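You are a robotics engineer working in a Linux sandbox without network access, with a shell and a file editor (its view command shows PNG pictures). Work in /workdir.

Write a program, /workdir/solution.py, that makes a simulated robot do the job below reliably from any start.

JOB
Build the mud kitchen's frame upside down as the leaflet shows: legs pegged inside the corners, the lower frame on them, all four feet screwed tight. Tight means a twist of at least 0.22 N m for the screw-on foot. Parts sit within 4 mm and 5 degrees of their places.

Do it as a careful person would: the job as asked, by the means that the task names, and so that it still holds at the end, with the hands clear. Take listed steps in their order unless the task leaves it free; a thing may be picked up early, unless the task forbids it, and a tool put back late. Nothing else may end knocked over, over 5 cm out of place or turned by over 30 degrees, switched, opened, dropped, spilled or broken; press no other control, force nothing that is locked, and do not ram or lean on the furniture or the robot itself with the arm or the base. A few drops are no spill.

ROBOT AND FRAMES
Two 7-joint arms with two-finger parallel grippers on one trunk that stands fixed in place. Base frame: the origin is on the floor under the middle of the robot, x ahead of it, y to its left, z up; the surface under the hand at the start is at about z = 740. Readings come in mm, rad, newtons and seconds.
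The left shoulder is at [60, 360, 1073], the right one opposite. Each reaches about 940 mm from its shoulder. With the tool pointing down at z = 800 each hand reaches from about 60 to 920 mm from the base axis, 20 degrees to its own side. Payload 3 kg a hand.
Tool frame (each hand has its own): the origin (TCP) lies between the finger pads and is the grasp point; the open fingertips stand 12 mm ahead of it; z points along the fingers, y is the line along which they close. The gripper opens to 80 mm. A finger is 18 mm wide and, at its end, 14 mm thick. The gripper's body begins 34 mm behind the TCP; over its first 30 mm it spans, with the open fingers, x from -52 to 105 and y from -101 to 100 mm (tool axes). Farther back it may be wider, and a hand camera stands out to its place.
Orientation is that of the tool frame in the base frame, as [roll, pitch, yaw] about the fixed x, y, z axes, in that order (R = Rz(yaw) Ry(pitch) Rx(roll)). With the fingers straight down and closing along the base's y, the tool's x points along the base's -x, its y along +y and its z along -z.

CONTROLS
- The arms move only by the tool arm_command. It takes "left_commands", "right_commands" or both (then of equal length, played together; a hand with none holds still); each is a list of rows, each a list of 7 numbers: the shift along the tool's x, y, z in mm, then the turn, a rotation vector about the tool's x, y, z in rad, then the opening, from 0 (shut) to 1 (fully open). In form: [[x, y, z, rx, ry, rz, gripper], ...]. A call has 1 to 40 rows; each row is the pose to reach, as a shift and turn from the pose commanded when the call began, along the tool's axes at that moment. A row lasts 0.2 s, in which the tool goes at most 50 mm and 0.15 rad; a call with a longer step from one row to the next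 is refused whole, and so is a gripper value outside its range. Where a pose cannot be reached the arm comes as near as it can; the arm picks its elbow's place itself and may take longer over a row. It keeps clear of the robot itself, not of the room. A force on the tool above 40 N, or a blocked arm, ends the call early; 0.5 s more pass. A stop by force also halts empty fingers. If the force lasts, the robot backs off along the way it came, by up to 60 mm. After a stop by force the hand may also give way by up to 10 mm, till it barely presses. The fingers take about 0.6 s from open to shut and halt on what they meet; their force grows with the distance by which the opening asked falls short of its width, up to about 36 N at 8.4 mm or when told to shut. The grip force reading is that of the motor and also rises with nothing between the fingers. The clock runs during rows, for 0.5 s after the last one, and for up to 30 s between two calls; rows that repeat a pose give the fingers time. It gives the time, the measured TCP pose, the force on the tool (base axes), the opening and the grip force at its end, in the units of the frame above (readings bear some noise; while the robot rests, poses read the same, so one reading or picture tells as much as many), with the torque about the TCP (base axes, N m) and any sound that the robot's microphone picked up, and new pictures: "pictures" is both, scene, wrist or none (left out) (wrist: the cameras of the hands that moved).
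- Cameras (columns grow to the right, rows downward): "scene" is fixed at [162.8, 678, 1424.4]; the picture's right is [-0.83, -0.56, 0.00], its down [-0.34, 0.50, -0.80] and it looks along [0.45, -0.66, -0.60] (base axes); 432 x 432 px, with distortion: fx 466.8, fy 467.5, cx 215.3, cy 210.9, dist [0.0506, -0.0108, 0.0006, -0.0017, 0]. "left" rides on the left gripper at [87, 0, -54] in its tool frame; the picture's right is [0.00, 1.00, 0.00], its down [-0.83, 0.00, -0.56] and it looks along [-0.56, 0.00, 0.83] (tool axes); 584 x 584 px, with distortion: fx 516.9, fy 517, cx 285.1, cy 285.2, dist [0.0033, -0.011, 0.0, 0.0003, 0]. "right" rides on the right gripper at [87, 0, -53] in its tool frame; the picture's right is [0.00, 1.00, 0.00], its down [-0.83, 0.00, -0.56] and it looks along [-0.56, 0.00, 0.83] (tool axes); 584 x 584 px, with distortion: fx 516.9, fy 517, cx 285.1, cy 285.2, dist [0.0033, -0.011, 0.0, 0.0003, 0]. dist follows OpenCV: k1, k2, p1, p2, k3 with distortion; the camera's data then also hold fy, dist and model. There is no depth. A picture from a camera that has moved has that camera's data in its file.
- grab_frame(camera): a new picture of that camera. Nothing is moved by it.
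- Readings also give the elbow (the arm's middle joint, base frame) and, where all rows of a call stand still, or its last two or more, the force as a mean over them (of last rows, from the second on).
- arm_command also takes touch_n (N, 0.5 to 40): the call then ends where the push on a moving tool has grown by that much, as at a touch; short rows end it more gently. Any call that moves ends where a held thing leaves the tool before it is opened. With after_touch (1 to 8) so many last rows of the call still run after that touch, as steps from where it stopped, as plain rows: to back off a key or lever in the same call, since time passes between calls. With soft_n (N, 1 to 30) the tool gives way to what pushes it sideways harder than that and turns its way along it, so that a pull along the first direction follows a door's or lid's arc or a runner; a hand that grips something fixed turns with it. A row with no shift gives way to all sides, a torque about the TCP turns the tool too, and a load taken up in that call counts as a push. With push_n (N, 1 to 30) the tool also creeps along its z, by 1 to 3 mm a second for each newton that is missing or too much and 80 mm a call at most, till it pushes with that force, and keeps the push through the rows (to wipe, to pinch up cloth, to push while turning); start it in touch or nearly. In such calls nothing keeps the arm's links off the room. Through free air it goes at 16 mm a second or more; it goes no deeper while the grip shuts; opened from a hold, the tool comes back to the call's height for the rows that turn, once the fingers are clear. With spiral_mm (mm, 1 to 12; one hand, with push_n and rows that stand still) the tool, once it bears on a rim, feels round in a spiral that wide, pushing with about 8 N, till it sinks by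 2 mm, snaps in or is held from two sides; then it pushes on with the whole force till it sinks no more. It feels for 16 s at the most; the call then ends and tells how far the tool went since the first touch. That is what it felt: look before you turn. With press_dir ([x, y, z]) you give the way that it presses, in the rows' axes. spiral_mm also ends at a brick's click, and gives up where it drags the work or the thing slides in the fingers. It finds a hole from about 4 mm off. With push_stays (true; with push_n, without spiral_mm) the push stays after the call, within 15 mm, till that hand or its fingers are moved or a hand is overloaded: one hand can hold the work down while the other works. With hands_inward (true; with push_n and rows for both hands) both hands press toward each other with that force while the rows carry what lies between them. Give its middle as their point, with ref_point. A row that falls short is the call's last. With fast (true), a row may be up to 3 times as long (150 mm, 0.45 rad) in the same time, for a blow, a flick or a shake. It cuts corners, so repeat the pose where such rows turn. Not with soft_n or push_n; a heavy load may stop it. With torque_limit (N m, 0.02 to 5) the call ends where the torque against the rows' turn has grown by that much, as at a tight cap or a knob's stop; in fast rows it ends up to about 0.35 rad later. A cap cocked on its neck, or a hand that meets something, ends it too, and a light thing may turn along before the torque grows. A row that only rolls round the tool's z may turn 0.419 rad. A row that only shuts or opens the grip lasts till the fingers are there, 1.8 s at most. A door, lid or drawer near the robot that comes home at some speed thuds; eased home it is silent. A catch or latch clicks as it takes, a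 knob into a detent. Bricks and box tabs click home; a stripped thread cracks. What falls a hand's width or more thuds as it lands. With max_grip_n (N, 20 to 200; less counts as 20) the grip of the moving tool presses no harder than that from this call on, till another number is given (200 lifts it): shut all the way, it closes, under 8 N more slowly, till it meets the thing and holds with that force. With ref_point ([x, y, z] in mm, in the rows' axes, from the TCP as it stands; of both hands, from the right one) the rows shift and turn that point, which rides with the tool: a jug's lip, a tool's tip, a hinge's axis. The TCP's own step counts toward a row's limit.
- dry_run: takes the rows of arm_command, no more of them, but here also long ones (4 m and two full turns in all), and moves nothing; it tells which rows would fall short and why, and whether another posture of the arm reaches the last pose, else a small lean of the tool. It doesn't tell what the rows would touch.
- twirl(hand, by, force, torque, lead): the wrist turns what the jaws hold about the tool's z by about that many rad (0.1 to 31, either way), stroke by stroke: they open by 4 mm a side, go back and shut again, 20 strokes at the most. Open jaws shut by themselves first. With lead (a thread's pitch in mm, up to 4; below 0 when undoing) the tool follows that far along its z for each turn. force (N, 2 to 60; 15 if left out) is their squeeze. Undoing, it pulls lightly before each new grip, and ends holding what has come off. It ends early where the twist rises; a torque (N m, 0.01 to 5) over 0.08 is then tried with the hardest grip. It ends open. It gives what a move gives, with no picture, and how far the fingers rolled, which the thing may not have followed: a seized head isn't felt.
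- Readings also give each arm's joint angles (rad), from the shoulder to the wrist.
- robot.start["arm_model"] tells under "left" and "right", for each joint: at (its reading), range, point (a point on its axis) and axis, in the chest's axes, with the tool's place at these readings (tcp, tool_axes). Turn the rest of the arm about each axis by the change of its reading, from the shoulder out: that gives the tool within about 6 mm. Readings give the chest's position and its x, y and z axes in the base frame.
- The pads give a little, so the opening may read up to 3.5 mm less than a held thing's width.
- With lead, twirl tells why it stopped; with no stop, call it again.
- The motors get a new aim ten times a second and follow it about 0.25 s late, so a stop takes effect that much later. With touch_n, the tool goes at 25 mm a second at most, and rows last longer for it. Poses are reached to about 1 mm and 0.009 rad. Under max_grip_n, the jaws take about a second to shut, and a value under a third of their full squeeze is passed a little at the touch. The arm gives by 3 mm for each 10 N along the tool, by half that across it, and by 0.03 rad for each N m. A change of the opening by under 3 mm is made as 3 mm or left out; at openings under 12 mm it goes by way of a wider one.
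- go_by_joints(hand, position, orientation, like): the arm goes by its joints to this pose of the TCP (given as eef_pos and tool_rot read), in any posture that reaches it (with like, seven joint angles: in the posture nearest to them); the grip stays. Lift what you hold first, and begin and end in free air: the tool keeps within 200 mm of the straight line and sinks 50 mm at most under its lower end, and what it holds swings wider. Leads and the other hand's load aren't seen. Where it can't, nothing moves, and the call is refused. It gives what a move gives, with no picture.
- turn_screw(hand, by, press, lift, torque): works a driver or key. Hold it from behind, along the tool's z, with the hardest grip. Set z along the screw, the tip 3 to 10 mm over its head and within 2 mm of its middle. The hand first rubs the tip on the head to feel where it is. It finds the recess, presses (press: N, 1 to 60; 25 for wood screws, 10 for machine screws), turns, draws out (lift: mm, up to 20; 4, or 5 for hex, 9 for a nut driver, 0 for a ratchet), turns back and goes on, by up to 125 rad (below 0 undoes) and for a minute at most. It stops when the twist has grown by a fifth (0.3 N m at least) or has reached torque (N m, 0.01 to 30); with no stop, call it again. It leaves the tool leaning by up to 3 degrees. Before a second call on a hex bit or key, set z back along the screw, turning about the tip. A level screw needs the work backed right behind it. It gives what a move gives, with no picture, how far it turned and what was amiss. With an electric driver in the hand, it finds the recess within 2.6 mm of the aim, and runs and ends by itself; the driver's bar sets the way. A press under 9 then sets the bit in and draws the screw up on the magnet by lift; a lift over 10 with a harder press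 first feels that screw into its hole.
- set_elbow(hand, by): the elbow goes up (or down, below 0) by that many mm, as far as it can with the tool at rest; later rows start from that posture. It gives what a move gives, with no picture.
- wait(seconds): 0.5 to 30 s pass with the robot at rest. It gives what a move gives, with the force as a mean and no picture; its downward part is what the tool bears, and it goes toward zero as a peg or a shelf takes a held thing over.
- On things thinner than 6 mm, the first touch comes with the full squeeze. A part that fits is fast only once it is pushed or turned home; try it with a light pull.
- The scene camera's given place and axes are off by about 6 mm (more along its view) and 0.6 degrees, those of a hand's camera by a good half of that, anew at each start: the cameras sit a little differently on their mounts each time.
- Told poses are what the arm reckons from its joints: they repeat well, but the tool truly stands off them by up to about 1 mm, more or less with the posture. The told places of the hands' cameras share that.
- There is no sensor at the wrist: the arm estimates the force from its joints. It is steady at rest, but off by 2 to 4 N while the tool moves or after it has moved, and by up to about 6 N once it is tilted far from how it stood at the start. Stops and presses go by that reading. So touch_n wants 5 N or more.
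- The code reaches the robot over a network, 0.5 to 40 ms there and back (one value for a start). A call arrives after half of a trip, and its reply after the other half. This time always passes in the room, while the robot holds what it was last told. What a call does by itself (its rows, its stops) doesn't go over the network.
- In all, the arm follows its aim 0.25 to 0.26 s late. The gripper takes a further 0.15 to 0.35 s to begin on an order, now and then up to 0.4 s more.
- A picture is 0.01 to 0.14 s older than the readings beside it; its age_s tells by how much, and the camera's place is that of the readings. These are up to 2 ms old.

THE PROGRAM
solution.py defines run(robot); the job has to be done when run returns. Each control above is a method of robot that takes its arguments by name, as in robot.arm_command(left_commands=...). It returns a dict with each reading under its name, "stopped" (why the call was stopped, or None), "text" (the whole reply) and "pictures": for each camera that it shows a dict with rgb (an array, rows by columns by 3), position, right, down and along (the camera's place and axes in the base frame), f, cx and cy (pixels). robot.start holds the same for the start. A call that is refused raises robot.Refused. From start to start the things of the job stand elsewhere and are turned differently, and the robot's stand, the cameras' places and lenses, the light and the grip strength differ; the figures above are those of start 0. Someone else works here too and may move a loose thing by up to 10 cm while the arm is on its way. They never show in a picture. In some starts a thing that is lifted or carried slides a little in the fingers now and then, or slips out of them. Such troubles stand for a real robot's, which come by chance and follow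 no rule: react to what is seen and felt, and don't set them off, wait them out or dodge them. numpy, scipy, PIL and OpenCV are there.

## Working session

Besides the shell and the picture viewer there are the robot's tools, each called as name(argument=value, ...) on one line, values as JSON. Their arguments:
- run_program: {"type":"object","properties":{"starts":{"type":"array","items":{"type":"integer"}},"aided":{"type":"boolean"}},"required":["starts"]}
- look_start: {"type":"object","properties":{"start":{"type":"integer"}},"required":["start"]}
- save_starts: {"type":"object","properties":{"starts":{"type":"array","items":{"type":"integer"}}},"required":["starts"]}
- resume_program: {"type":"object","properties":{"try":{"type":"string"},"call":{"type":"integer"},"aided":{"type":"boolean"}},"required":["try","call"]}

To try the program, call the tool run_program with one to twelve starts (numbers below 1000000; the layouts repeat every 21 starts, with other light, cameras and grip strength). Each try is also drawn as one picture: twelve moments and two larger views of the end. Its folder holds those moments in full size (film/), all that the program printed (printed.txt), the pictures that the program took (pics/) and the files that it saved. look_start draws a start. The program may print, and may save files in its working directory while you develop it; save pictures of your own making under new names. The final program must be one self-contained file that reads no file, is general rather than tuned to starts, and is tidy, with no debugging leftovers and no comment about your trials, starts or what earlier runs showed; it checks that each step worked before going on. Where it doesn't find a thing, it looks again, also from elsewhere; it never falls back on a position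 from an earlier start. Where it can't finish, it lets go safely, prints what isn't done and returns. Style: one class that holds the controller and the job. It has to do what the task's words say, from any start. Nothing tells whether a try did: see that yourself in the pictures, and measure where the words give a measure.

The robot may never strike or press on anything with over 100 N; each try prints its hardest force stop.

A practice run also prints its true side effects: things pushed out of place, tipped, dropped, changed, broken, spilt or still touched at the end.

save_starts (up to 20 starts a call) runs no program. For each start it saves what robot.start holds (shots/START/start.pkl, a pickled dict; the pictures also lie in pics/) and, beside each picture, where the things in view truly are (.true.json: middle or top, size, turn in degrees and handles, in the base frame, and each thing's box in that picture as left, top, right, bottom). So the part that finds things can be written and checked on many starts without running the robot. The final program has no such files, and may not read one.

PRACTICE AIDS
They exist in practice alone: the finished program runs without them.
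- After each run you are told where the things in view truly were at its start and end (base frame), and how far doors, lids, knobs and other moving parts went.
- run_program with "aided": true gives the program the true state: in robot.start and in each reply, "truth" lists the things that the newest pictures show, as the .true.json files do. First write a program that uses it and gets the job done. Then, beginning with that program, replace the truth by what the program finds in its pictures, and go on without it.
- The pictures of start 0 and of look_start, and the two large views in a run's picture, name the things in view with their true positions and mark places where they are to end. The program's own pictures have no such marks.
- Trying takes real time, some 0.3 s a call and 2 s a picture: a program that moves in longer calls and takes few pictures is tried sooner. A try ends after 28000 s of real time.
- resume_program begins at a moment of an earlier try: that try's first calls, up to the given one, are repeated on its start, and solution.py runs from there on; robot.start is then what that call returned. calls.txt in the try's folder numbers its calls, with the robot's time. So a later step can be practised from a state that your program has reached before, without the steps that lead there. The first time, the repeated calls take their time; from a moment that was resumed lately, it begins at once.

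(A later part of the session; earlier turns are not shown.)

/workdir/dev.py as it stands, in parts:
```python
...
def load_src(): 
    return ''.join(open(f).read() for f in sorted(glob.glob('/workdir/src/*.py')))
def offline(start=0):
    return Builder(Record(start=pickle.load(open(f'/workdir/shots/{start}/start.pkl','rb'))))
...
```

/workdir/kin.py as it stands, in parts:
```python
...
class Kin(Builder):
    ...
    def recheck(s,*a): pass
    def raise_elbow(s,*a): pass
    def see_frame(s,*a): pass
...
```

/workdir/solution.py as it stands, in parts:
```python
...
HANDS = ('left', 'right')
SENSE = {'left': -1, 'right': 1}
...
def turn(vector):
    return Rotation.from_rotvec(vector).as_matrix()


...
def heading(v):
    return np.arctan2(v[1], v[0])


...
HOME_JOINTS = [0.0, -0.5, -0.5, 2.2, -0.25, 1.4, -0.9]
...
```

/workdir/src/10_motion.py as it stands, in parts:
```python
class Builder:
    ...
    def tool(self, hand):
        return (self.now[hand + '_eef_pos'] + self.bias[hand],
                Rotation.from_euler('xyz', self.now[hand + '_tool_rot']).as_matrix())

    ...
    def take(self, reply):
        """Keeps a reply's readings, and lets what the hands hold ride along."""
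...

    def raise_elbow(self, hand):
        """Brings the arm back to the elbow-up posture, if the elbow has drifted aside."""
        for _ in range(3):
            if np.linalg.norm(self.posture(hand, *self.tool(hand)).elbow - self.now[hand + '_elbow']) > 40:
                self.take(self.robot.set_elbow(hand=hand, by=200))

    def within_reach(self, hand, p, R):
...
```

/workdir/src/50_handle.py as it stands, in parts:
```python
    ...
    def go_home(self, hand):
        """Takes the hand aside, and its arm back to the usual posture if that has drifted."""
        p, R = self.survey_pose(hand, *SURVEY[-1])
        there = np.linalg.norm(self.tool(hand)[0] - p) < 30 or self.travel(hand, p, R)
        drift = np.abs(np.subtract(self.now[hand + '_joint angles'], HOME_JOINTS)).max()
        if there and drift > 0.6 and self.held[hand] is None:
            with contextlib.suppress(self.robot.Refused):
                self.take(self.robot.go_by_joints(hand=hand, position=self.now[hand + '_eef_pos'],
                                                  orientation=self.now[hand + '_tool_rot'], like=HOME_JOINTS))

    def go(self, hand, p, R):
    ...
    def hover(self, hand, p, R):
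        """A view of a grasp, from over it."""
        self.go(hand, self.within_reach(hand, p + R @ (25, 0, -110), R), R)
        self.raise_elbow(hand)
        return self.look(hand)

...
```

```bash
cd /workdir && cp bak/final_052.py solution.py && python3 - <<'EOF'
def sub(f,a,b):
    s=open(f).read(); assert s.count(a)==1,(f,a,s.count(a)); open(f,'w').write(s.replace(a,b))
M='/workdir/src/10_motion.py'; Hd='/workdir/src/50_handle.py'
sub(M,'''    def raise_elbow(self, hand):
        """Brings the arm back to the elbow-up posture, if the elbow has drifted aside."""
        for _ in range(3):
            if np.linalg.norm(self.posture(hand, *self.tool(hand)).elbow - self.now[hand + '_elbow']) > 40:
                self.take(self.robot.set_elbow(hand=hand, by=200))
''','''    def take_posture(self, hand, joints):
        """Brings the arm into the posture nearest to these joint angles, if it can; the tool ends where it is."""
        with contextlib.suppress(self.robot.Refused):
            self.take(self.robot.go_by_joints(hand=hand, position=self.now[hand + '_eef_pos'],
                                              orientation=self.now[hand + '_tool_rot'], like=joints))

    def square_up(self, hand):
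        """Brings the arm into the elbow-up posture, with the upper arm untwisted so that the elbow stays there."""
        p, R = self.tool(hand)
        posture, sense = self.posture(hand, p, R), SENSE[hand]
        for _ in range(3):
            if np.linalg.norm(posture.elbow - self.now[hand + '_elbow']) > 40:
                self.take(self.robot.set_elbow(hand=hand, by=200))
        _, lean, twisted, elbow, _, wrist, _ = self.now[hand + '_joint angles']
        if abs(twisted) > 0.15:
            ahead = posture.wrist - self.shoulder[hand]
            elbow_axis, wrist_axis = np.cross(Z, ahead), np.cross(posture.out, R[:, 2])
            roll = np.arctan2(np.cross(elbow_axis, wrist_axis) @ posture.forearm, elbow_axis @ wrist_axis)
            joints = sense * heading(ahead), lean * np.cos(twisted), 0, elbow, sense * roll, wrist, sense * posture.twist
            self.take_posture(hand, np.array(joints).tolist())
''')
sub(Hd,'''            with contextlib.suppress(self.robot.Refused):
                self.take(self.robot.go_by_joints(hand=hand, position=self.now[hand + '_eef_pos'],
                                                  orientation=self.now[hand + '_tool_rot'], like=HOME_JOINTS))
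''','''            self.take_posture(hand, HOME_JOINTS)
''')
sub(Hd,"self.raise_elbow(hand)","self.square_up(hand)")
EOF
sed -i 's/def raise_elbow(s,\*a): pass/def square_up(s,*a): pass/' kin.py
cat > tmp/x9.py <<'EOF'
exec(open('/workdir/dev.py').read()); exec(load_src())
j=offline(0); r=np.random.default_rng(0); chest=np.array(j.robot.start['chest position'])
def fk(h,q):
    a=j.arms[h]; R,t=np.eye(3),np.zeros(3)
    for at,pt,ax,x in zip(a['at'],a['point'],a['axis'],q):
        Q=turn(np.array(ax)*(x-at)); t=t+R@(np.array(pt)-Q@pt); R=R@Q
    return R@a['tcp']+t+chest, R@np.array(a['tool_axes']).T
print(fk('right',j.now['right_joint angles']),j.tool('right'))
for h in HANDS:
    for _ in range(6):
        q=np.array([r.uniform(-.4,.6),r.uniform(.1,.7),0,r.uniform(1.6,2.4),r.uniform(-.8,.8),r.uniform(.5,1.2),r.uniform(-2,1)])
        p,R=fk(h,q); R=Rotation.from_matrix(R).as_matrix()
        j.now=dict(j.now); j.now[h+'_eef_pos']=p; j.now[h+'_tool_rot']=Rotation.from_matrix(R).as_euler('xyz'); qq=q.copy(); qq[2]=.16; j.now[h+'_joint angles']=qq
        j.now[h+'_elbow']=j.posture(h,p,R).elbow
        j.take_posture=lambda hand,like: print(hand,q,np.array(like)-q)
        j.square_up(h)
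EOF
python3 tmp/x9.py; tail -n 32 devtail.py; cat mk.sh mkf.sh
```

```text
(array([ 423.03, -375.8 , 1068.54]), array([[-1.,  0., -0.],
       [ 0.,  1.,  0.],
       [ 0., -0., -1.]])) (array([ 423.3, -375.8, 1068.8]), array([[-1.,  0., -0.],
       [ 0.,  1.,  0.],
       [ 0.,  0., -1.]]))
left [ 0.24  0.26  0.    1.63 -0.77  1.07  0.74] [ 0.03 -0.    0.    0.    0.09  0.   -0.25]
left [ 0.21  0.54  0.    2.03  0.7   1.07 -1.99] [-0.03 -0.01  0.    0.   -0.1   0.    0.23]
left [ 0.46  0.12  0.    2.18 -0.52  1.1  -0.38] [ 0.03 -0.    0.    0.    0.06  0.   -0.17]
left [-0.1   0.35  0.    1.62 -0.6   0.97 -0.06] [ 0.03 -0.    0.    0.    0.09  0.   -0.21]
left [ 0.22  0.33  0.    2.4   0.77  0.98 -0.05] [-0.04 -0.    0.    0.   -0.14  0.    0.25]
left [ 0.29  0.33  0.    1.71  0.35  0.87 -1.07] [-0.02 -0.    0.    0.   -0.07  0.    0.13]
right [ 0.09  0.63  0.    2.35 -0.23  0.9  -1.03] [ 0.02 -0.01  0.    0.    0.06  0.   -0.08]
right [ 0.19  0.3   0.    1.91  0.62  0.66 -0.13] [-0.03 -0.    0.    0.   -0.18  0.    0.24]
right [-0.32  0.6   0.    2.23 -0.42  1.11 -1.82] [ 0.03 -0.01  0.    0.    0.06  0.   -0.15]
right [-0.06  0.19  0.    1.96  0.47  0.66 -1.84] [-0.03 -0.    0.    0.   -0.13  0.    0.18]
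right [0.   0.22 0.   1.67 0.13 0.71 0.02] [-0.01 -0.    0.    0.   -0.03  0.    0.05]
right [-0.2   0.67  0.    1.89 -0.63  0.94  0.78] [ 0.03 -0.01  0.    0.    0.12  0.   -0.22]
        log('PUT',spot.p); super().put_down(hand,spot)
    def inspect(s,hand,seat):
        o=super().inspect(hand,seat); log('INSPECT',seat.kind,seat.p,o@s.frame.R@seat.R); return o
    def twist(s,hand):
        t=super().twist(hand); log('   T %.2f'%t); return t
    def snug(s,hand):
        t=super().snug(hand); log('TWIST %.2f'%t); return t
    def rub_down(s,hand,seat,height,reach):
        r=super().rub_down(hand,seat,height,reach); log('RUB %.1f %.1f'%(height,s.tool(hand)[0][2])); return r
    def survey(s):
        try: super().survey()
        except Exception as e:
            log('SETBACK',s.robot.n,e,'>'.join(f.name for f in traceback.extract_tb(e.__traceback__)[1:])); raise
        for p in s.loose(): log('   LOOSE',p.kind,p.p,'up',p.R[2],'q%.2f'%p.quality)
    def relocate(s,plan):
        w=plan.way; log('PLAN',plan.part.kind,plan.part.p,'DRAG' if not w else 'PASS' if w.first else 'TIP' if plan.spot.R[2,2]<.99 else 'PARK',plan.spot.p); super().relocate(plan)
    def next_righting(s,kind):
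        if s.budget>100 or not ALLKINDS: return super().next_righting(kind)
        plan=first_of(Builder.next_righting(s,k) for k in ORDER)
        if not plan: raise Enough
        return plan
ALLKINDS=False
class Enough(Exception): pass
def run(robot):
    c=robot.start['clock']; state=STATES[min(STATES,key=lambda k:abs(k[0]-c)/5+np.linalg.norm(np.subtract(k[2],robot.start[k[1]+'_eef_pos'])))] if c>5 else None
    j=Dev(robot,state); t0=time.time(); j.budget=STEPS if state or STEPS==0 else 999
    try: j.build()
    except Enough: pass
    except Exception as e:
        print('FAIL',repr(e)[:200],'call',j.robot.n,'>'.join(f.name for f in traceback.extract_tb(e.__traceback__)[1:])); log(traceback.format_exc())
    j.state()
    print('seated',sum(s.part is not None for s in j.seats),'clock %.0f real %.0f'%(j.now['clock'],time.time()-t0))
# usage: mk.sh [statefile [steps]]
cd /workdir; (cat src/*.py devtail.py; if [ -n "$1" ]; then echo "STATE='$(realpath $1)'; STEPS=${2:-60}"; else echo "STATE=None"; fi) > solution.py; python3 -m py_compile solution.py
#!/bin/sh
# the final build
cd /workdir
{ cat src/00_head.py 2>/dev/null; cat src/10_motion.py src/20_vision.py src/30_find.py src/40_plan.py src/50_handle.py src/60_job.py src/70_run.py; printf '\n\ndef run(robot):\n    Builder(robot).build()\n'; } > solution.py
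```

```bash
cd /workdir; md5sum solution.py bak/final_052.py; ls; ls src bak; cat mkf.sh; wc -l src/*; awk 'length>120{print FILENAME": "FNR": "length}' src/*.py
```

```text
0bac7e8353c87fb8560349c72cd5e463  solution.py
0bac7e8353c87fb8560349c72cd5e463  bak/final_052.py
__pycache__
bak
base.py
dev.py
devtail.py
ends.py
ex1.py
ex10.py
ex11.py
ex12.py
ex13.py
ex2.py
ex3.py
ex4.py
ex5.py
ex6.py
ex7.py
ex8.py
ex9.py
exlib.py
k3.sh
k4.sh
k5.py
k6.py
kin.py
kin.sh
kin2.py
kin3.py
kin4.py
lastpics.py
layouts.py
mk.sh
mkf.sh
mkr.py
mont.py
mont2.py
pick.py
pics
pk.py
r110.py
r110b.py
railq.py
railq2.py
railq3.py
railq4.py
runs
s0.py
sab.py
shots
show.py
solution.py
src
start0
stats.py
sub.py
sv.py
tmp
bak:
final_043.py
final_048.py
final_051.py
final_052.py
src_023
src_029
src_030
src_038
src_040
src_044
src_051
src_052

src:
00_head.py
10_motion.py
20_vision.py
30_find.py
40_plan.py
50_handle.py
60_job.py
70_run.py
#!/bin/sh
# the final build
cd /workdir
{ cat src/00_head.py 2>/dev/null; cat src/10_motion.py src/20_vision.py src/30_find.py src/40_plan.py src/50_handle.py src/60_job.py src/70_run.py; printf '\n\ndef run(robot):\n    Builder(robot).build()\n'; } > solution.py
   327 src/00_head.py
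   262 src/10_motion.py
   186 src/20_vision.py
   347 src/30_find.py
   398 src/40_plan.py
   251 src/50_handle.py
   317 src/60_job.py
    32 src/70_run.py
  2120 total
src/10_motion.py: 140: 121
```

```bash
cd /workdir; diff -ru bak/src_052 src | head -400
```

```text
diff -ru bak/src_052/00_head.py src/00_head.py
--- bak/src_052/00_head.py	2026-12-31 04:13:46.785575413 +0000
+++ src/00_head.py	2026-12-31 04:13:46.837018249 +0000
@@ -308,7 +308,8 @@
 MEETING_PLACE = np.array([560, 0, 1120.0])
 MEETING_TURNS = np.array([aim(toward * DEG, tilt * DEG) @ turn(Z * roll * DEG) for toward in range(0, 360, 30)
                           for tilt in (30, 45, 60, 75, 90) for roll in range(0, 360, 30)])
-PRESS_TURNS = np.array([aim(yaw * DEG, tilt * DEG) for tilt in (0, 15, -15, 30, 42) for yaw in range(0, 360, 20)])
+PRESS_TURNS = np.array([aim(yaw * DEG, tilt * DEG) for tilt in (0, 15, -15, 30, -30, 36, 42)
+                        for yaw in range(0, 360, 10)])
 UNSEEN = blocks_of([box((380, 1200), (-800, 800), (TABLE, TABLE + 225))])
 CAMERA_PLACE, CAMERA_AXIS = np.array([86.6, 0, -53.5]), np.array([-0.562, 0, 0.827])
 IN_HAND = {'frame': [1, 2, 0.5, 0.005, 0.01, 0.01], 'leg': [2, 2, 1, 0.02, 0.02, 0.02],
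diff -ru bak/src_052/10_motion.py src/10_motion.py
--- bak/src_052/10_motion.py	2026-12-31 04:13:46.782856859 +0000
+++ src/10_motion.py	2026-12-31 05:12:32.577775345 +0000
@@ -119,11 +119,26 @@
         return Record(slack=slack, span=span, twist=twist, elbow=elbow, forearm=forearm, wrist=wrist, out=out,
                       azimuth=np.arctan2(out[..., 1], out[..., 0]))
 
-    def raise_elbow(self, hand):
-        """Brings the arm back to the elbow-up posture, if the elbow has drifted aside."""
+    def take_posture(self, hand, joints):
+        """Brings the arm into the posture nearest to these joint angles, if it can; the tool ends where it is."""
+        with contextlib.suppress(self.robot.Refused):
+            self.take(self.robot.go_by_joints(hand=hand, position=self.now[hand + '_eef_pos'],
+                                              orientation=self.now[hand + '_tool_rot'], like=joints))
+
+    def square_up(self, hand):
+        """Brings the arm into the elbow-up posture, with the upper arm untwisted so that the elbow stays there."""
+        p, R = self.tool(hand)
+        posture, sense = self.posture(hand, p, R), SENSE[hand]
         for _ in range(3):
-            if np.linalg.norm(self.posture(hand, *self.tool(hand)).elbow - self.now[hand + '_elbow']) > 40:
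+            if np.linalg.norm(posture.elbow - self.now[hand + '_elbow']) > 40:
                 self.take(self.robot.set_elbow(hand=hand, by=200))
+        _, lean, twisted, elbow, _, wrist, _ = self.now[hand + '_joint angles']
+        if abs(twisted) > 0.15:
+            ahead = posture.wrist - self.shoulder[hand]
+            elbow_axis, wrist_axis = np.cross(Z, ahead), np.cross(posture.out, R[:, 2])
+            roll = np.arctan2(np.cross(elbow_axis, wrist_axis) @ posture.forearm, elbow_axis @ wrist_axis)
+            joints = sense * heading(ahead), lean * np.cos(twisted), 0, elbow, sense * roll, wrist, sense * posture.twist
+            self.take_posture(hand, np.array(joints).tolist())
 
     def within_reach(self, hand, p, R):
         """The place, shifted level toward or away from the shoulder as far as the arm's length asks."""
diff -ru bak/src_052/30_find.py src/30_find.py
--- bak/src_052/30_find.py	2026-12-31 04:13:46.783002479 +0000
+++ src/30_find.py	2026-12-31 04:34:37.583491434 +0000
@@ -13,11 +13,12 @@
             self.table_tint[hand] = np.median(tints[(tints[:, 0] > 0.08) & (tints[:, 1] > 0.02)], 0)
 
     def labels(self, view):
-        """Each pixel's colour class. The fingers are left out."""
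+        """Each pixel's colour class; red also where glare pales it. The fingers are left out."""
         if view.labels is None:
             over_red, over_blue, light = np.moveaxis(self.tints(view.image) - self.table_tint[view.hand], -1, 0)
             warm = (over_blue - over_red > 0.16) | (view.image[..., 0] > 251)
-            view.labels = np.select([(over_red > -0.13) & (over_blue > -0.12), over_red < -0.8, warm, light < -0.45],
+            red = (over_red < -0.8) | (over_red < -0.55) & (over_blue < -0.12)
+            view.labels = np.select([(over_red > -0.13) & (over_blue > -0.12), red, warm, light < -0.45],
                                     [GREEN, RED, WOOD, BLACK], PALE).astype(np.uint8)
             p, R, width = view.hands[view.hand]
             view.labels[self.outline(view, hand_solids(width)[:4], p, R, 14)] = UNKNOWN
diff -ru bak/src_052/40_plan.py src/40_plan.py
--- bak/src_052/40_plan.py	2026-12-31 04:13:46.782957499 +0000
+++ src/40_plan.py	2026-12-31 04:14:46.070768685 +0000
@@ -206,11 +206,11 @@
                     return way
         return None
 
-    def free_places(self, part, reserved):
-        """Poses, right way up, clear of all else, of the frame's way and of the reserved blocks; nearest first."""
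+    def free_places(self, part, rest, reserved):
+        """Poses, resting so, clear of all else, of the frame's way and of the reserved blocks; nearest first."""
         model = SHAPES[part.kind]
-        spots = self.grid((360, 840), (-720, 720), TABLE - model.corners[:, 2].min(), 30).reshape(-1, 3)
-        turns = turn(Z * np.arange(-180, 180, 30)[:, None] * DEG) @ turn(Z * heading(part.R[:, 0]))
+        spots = self.grid((360, 840), (-720, 720), TABLE - (model.corners @ rest[2]).min(), 30).reshape(-1, 3)
+        turns = turn(Z * np.arange(-180, 180, 30)[:, None] * DEG) @ rest
         places, turns = np.repeat(spots, len(turns), 0), np.tile(turns, (len(spots), 1, 1))
         kept = depth_in([self.table_top], places[:, None] + model.bounds.corners @ turns.transpose(0, 2, 1)).min(1) > 20
         places, turns = places[kept], turns[kept]
@@ -247,7 +247,20 @@
         light = [other for other in self.loose() if other.kind != 'leg' or self.astray(other)]
         return (self.setting_down(part, passes, hands, NOTHING)
                 or self.astray(part) and (self.parking(part, None) or self.setting_down(part, passes, None, NOTHING))
-                or self.making_room(part, self.outlook()) or self.dragging(part, []) or self.dragging(part, light))
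+                or not passes and self.laying_aside(part, ways) or self.making_room(part, self.outlook())
+                or self.dragging(part, []) or self.dragging(part, light))
+
+    def laying_aside(self, part, ways):
+        """A way to carry a fallen leg or rail, lying flat, to where it can be taken for a handover; or None."""
+        def roomy(spot):
+            return bool(self.handovers(spot, [way for way in self.grasps(spot, fixed, False) if way.ease > 15]))
+
+        if part.kind not in LYING or not self.astray(part):
+            return None
+        fixed, across = self.obstacles([part]), np.ptp(SHAPES[part.kind].corners, axis=0).argsort()[:2]
+        up = max((side * part.R[:, axis] for axis in across for side in (1, -1)), key=lambda normal: normal[2])
+        flat = turn(unit(np.cross(up, Z)) * np.arccos(min(up[2], 1))) @ part.R
+        return self.placing(part, ways, flat, NOTHING, roomy)
 
     def tipping(self, part, ways):
         """For a foot that stands on its rim, a way to lean it so far that it settles right way up; or None."""
@@ -276,12 +289,14 @@
         corners, sizes = pose_in(part, body, UPRIGHT)[0], np.ptp(body, axis=0)
         if corners[:, 2].max() > TABLE + 40 or handy(part):
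             return None
-        reach = part.R[:, sizes.argmax()] * (1, 1, 0) * max(sizes.max() / 2 - 20, 0)
+        along = part.R[:, sizes.argmax()] * (1, 1, 0)
+        reach = along * max(sizes.max() / 2 - 20, 0)
         points = np.r_[corners.mean(0)[:2], corners[:, 2].max()] + np.outer((0, 0.5, -0.5, 1, -1), reach)
         turns = np.tile(PRESS_TURNS, (len(points), 1, 1))
         places = np.repeat(points, len(PRESS_TURNS), 0) - 12 * turns[:, :, 2] + 9 * np.abs(turns[:, 2, :1]) * Z
         presses = {hand: np.flatnonzero(self.ease(hand, places, turns, 0, fixed) > 0) for hand in HANDS}
-        for length, direction in itertools.product(range(40, 280, 30), turn(Z * np.arange(18)[:, None] * 20 * DEG) @ X):
+        directions = turn(Z * (heading(along) + np.arange(0, 360, 5)[:, None] * DEG)) @ X
+        for length, direction in itertools.product(range(40, 280, 30), directions):
             shifts = np.outer(range(0, length + 1, 10), direction)
             spot = Record(kind=part.kind, p=part.p + shifts[-1], R=part.R)
             room = gaps(blocks_at(SHAPES[part.kind].blocks, part.p + shifts, np.array([part.R] * len(shifts))), firm)
@@ -338,11 +353,19 @@
 
     def setting_down(self, part, ways, hands, reserved):
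         """The best of the ways together with a spot on which it sets the part down right way up; or None."""
+        def retakable(spot):
+            return any(way.ease > 15 for way in self.grasps(spot, later, bool(hands), hands or HANDS))
+
+        later = self.later_obstacles(part, self.work_pose)
+        return self.placing(part, ways, turn(Z * heading(part.R[:, 0])), reserved, retakable)
+
+    def placing(self, part, ways, rest, reserved, suitable):
+        """The best of the ways together with a free and suitable spot on which the part rests so; or None."""
         if not ways:
             return None
         fixed, opening = self.obstacles([part]), GRASPS[part.kind].opening
-        places, turns = self.free_places(part, reserved)
-        later, suits, plans = self.later_obstacles(part, self.work_pose), {}, {}
+        places, turns = self.free_places(part, rest, reserved)
+        suits, plans = {}, {}
         for hand in HANDS:
             for way in [way for way in ways if way.hand == hand][:20]:
                 tool_places, tool_turns = places + turns @ way.p, turns @ way.R
@@ -352,8 +375,7 @@
                 for i in near[self.ease(hand, tool_places[near], tool_turns[near], opening, fixed) > 15][:150]:
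                     spot = Record(kind=part.kind, p=places[i], R=turns[i])
                     if i not in suits:
-                        retakes = self.grasps(spot, later, bool(hands), hands or HANDS)
-                        suits[i] = any(retake.ease > 15 for retake in retakes)
+                        suits[i] = suitable(spot)
                     if suits[i]:
                         plans[hand] = Record(part=part, way=way, spot=spot)
                         break
diff -ru bak/src_052/50_handle.py src/50_handle.py
--- bak/src_052/50_handle.py	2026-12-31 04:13:46.782815339 +0000
+++ src/50_handle.py	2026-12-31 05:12:32.578165985 +0000
@@ -12,9 +12,7 @@
         there = np.linalg.norm(self.tool(hand)[0] - p) < 30 or self.travel(hand, p, R)
         drift = np.abs(np.subtract(self.now[hand + '_joint angles'], HOME_JOINTS)).max()
         if there and drift > 0.6 and self.held[hand] is None:
-            with contextlib.suppress(self.robot.Refused):
-                self.take(self.robot.go_by_joints(hand=hand, position=self.now[hand + '_eef_pos'],
-                                                  orientation=self.now[hand + '_tool_rot'], like=HOME_JOINTS))
+            self.take_posture(hand, HOME_JOINTS)
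 
     def go(self, hand, p, R):
         """Travels to the pose, with the other hand out of the way."""
@@ -61,7 +59,7 @@
     def hover(self, hand, p, R):
         """A view of a grasp, from over it."""
         self.go(hand, self.within_reach(hand, p + R @ (25, 0, -110), R), R)
-        self.raise_elbow(hand)
+        self.square_up(hand)
         return self.look(hand)
 
     def recheck(self, part, view):
```

```bash
cd /workdir; cmp solution.py bak/final_052.py && echo "solution.py == tested build"; python3 -c "
import ast,sys
s=open('solution.py').read(); t=ast.parse(s)
print('lines',s.count('\n'),'classes',[n.name for n in t.body if isinstance(n,ast.ClassDef)],'run' in [n.name for n in t.body if isinstance(n,ast.FunctionDef)])
print([ast.unparse(n) for n in t.body if isinstance(n,(ast.Import,ast.ImportFrom))])
"; grep -nE "\bopen\(|np\.load|imread|imwrite|pickle|truth" solution.py | head; ls -d runs/05[2-9]* ; for d in runs/052_start*; do echo "== $d"; tail -n 6 $d/printed.txt | cut -c1-200; done
```

```text
solution.py == tested build
lines 2087 classes ['Record', 'Setback', 'Builder'] True
['import contextlib', 'import functools', 'import itertools', 'from types import SimpleNamespace', 'import cv2', 'import numpy as np', 'from scipy import ndimage', 'from scipy.optimize import linear_sum_assignment', 'from scipy.spatial.transform import Rotation']
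runs/052_start109
runs/052_start110
runs/052_start111
runs/052_start112
runs/052_start113
runs/052_start114
runs/052_start115
runs/052_start116
runs/052_start117
runs/052_start118
runs/052_start119
runs/052_start120
runs/053_start112
runs/054_start112
runs/055_start112
runs/056_start112
== runs/052_start109
setback: the peg isn't where it was
setback: the peg isn't where it was
setback: the peg isn't where it was
done
== runs/052_start110
setback: no leg can be taken
setback: no leg can be taken
setback: no leg can be taken
setback: no leg can be taken
setback: no leg can be taken
not done: 1 of 4 for 'leg', 4 of 4 for 'peg', 2 of 2 for 'long rail', 2 of 2 for 'short rail', 4 of 4 for 'foot'
== runs/052_start111
done
== runs/052_start112
setback: the long rail isn't between the fingers as it should be
setback: the fingers met something on the way to the foot
setback: the fingers met something on the way to the foot
done
== runs/052_start113
done
== runs/052_start114
done
== runs/052_start115
done
== runs/052_start116
done
== runs/052_start117
done
== runs/052_start118
setback: the leg isn't between the fingers as it should be
done
== runs/052_start119
done
== runs/052_start120
done
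```

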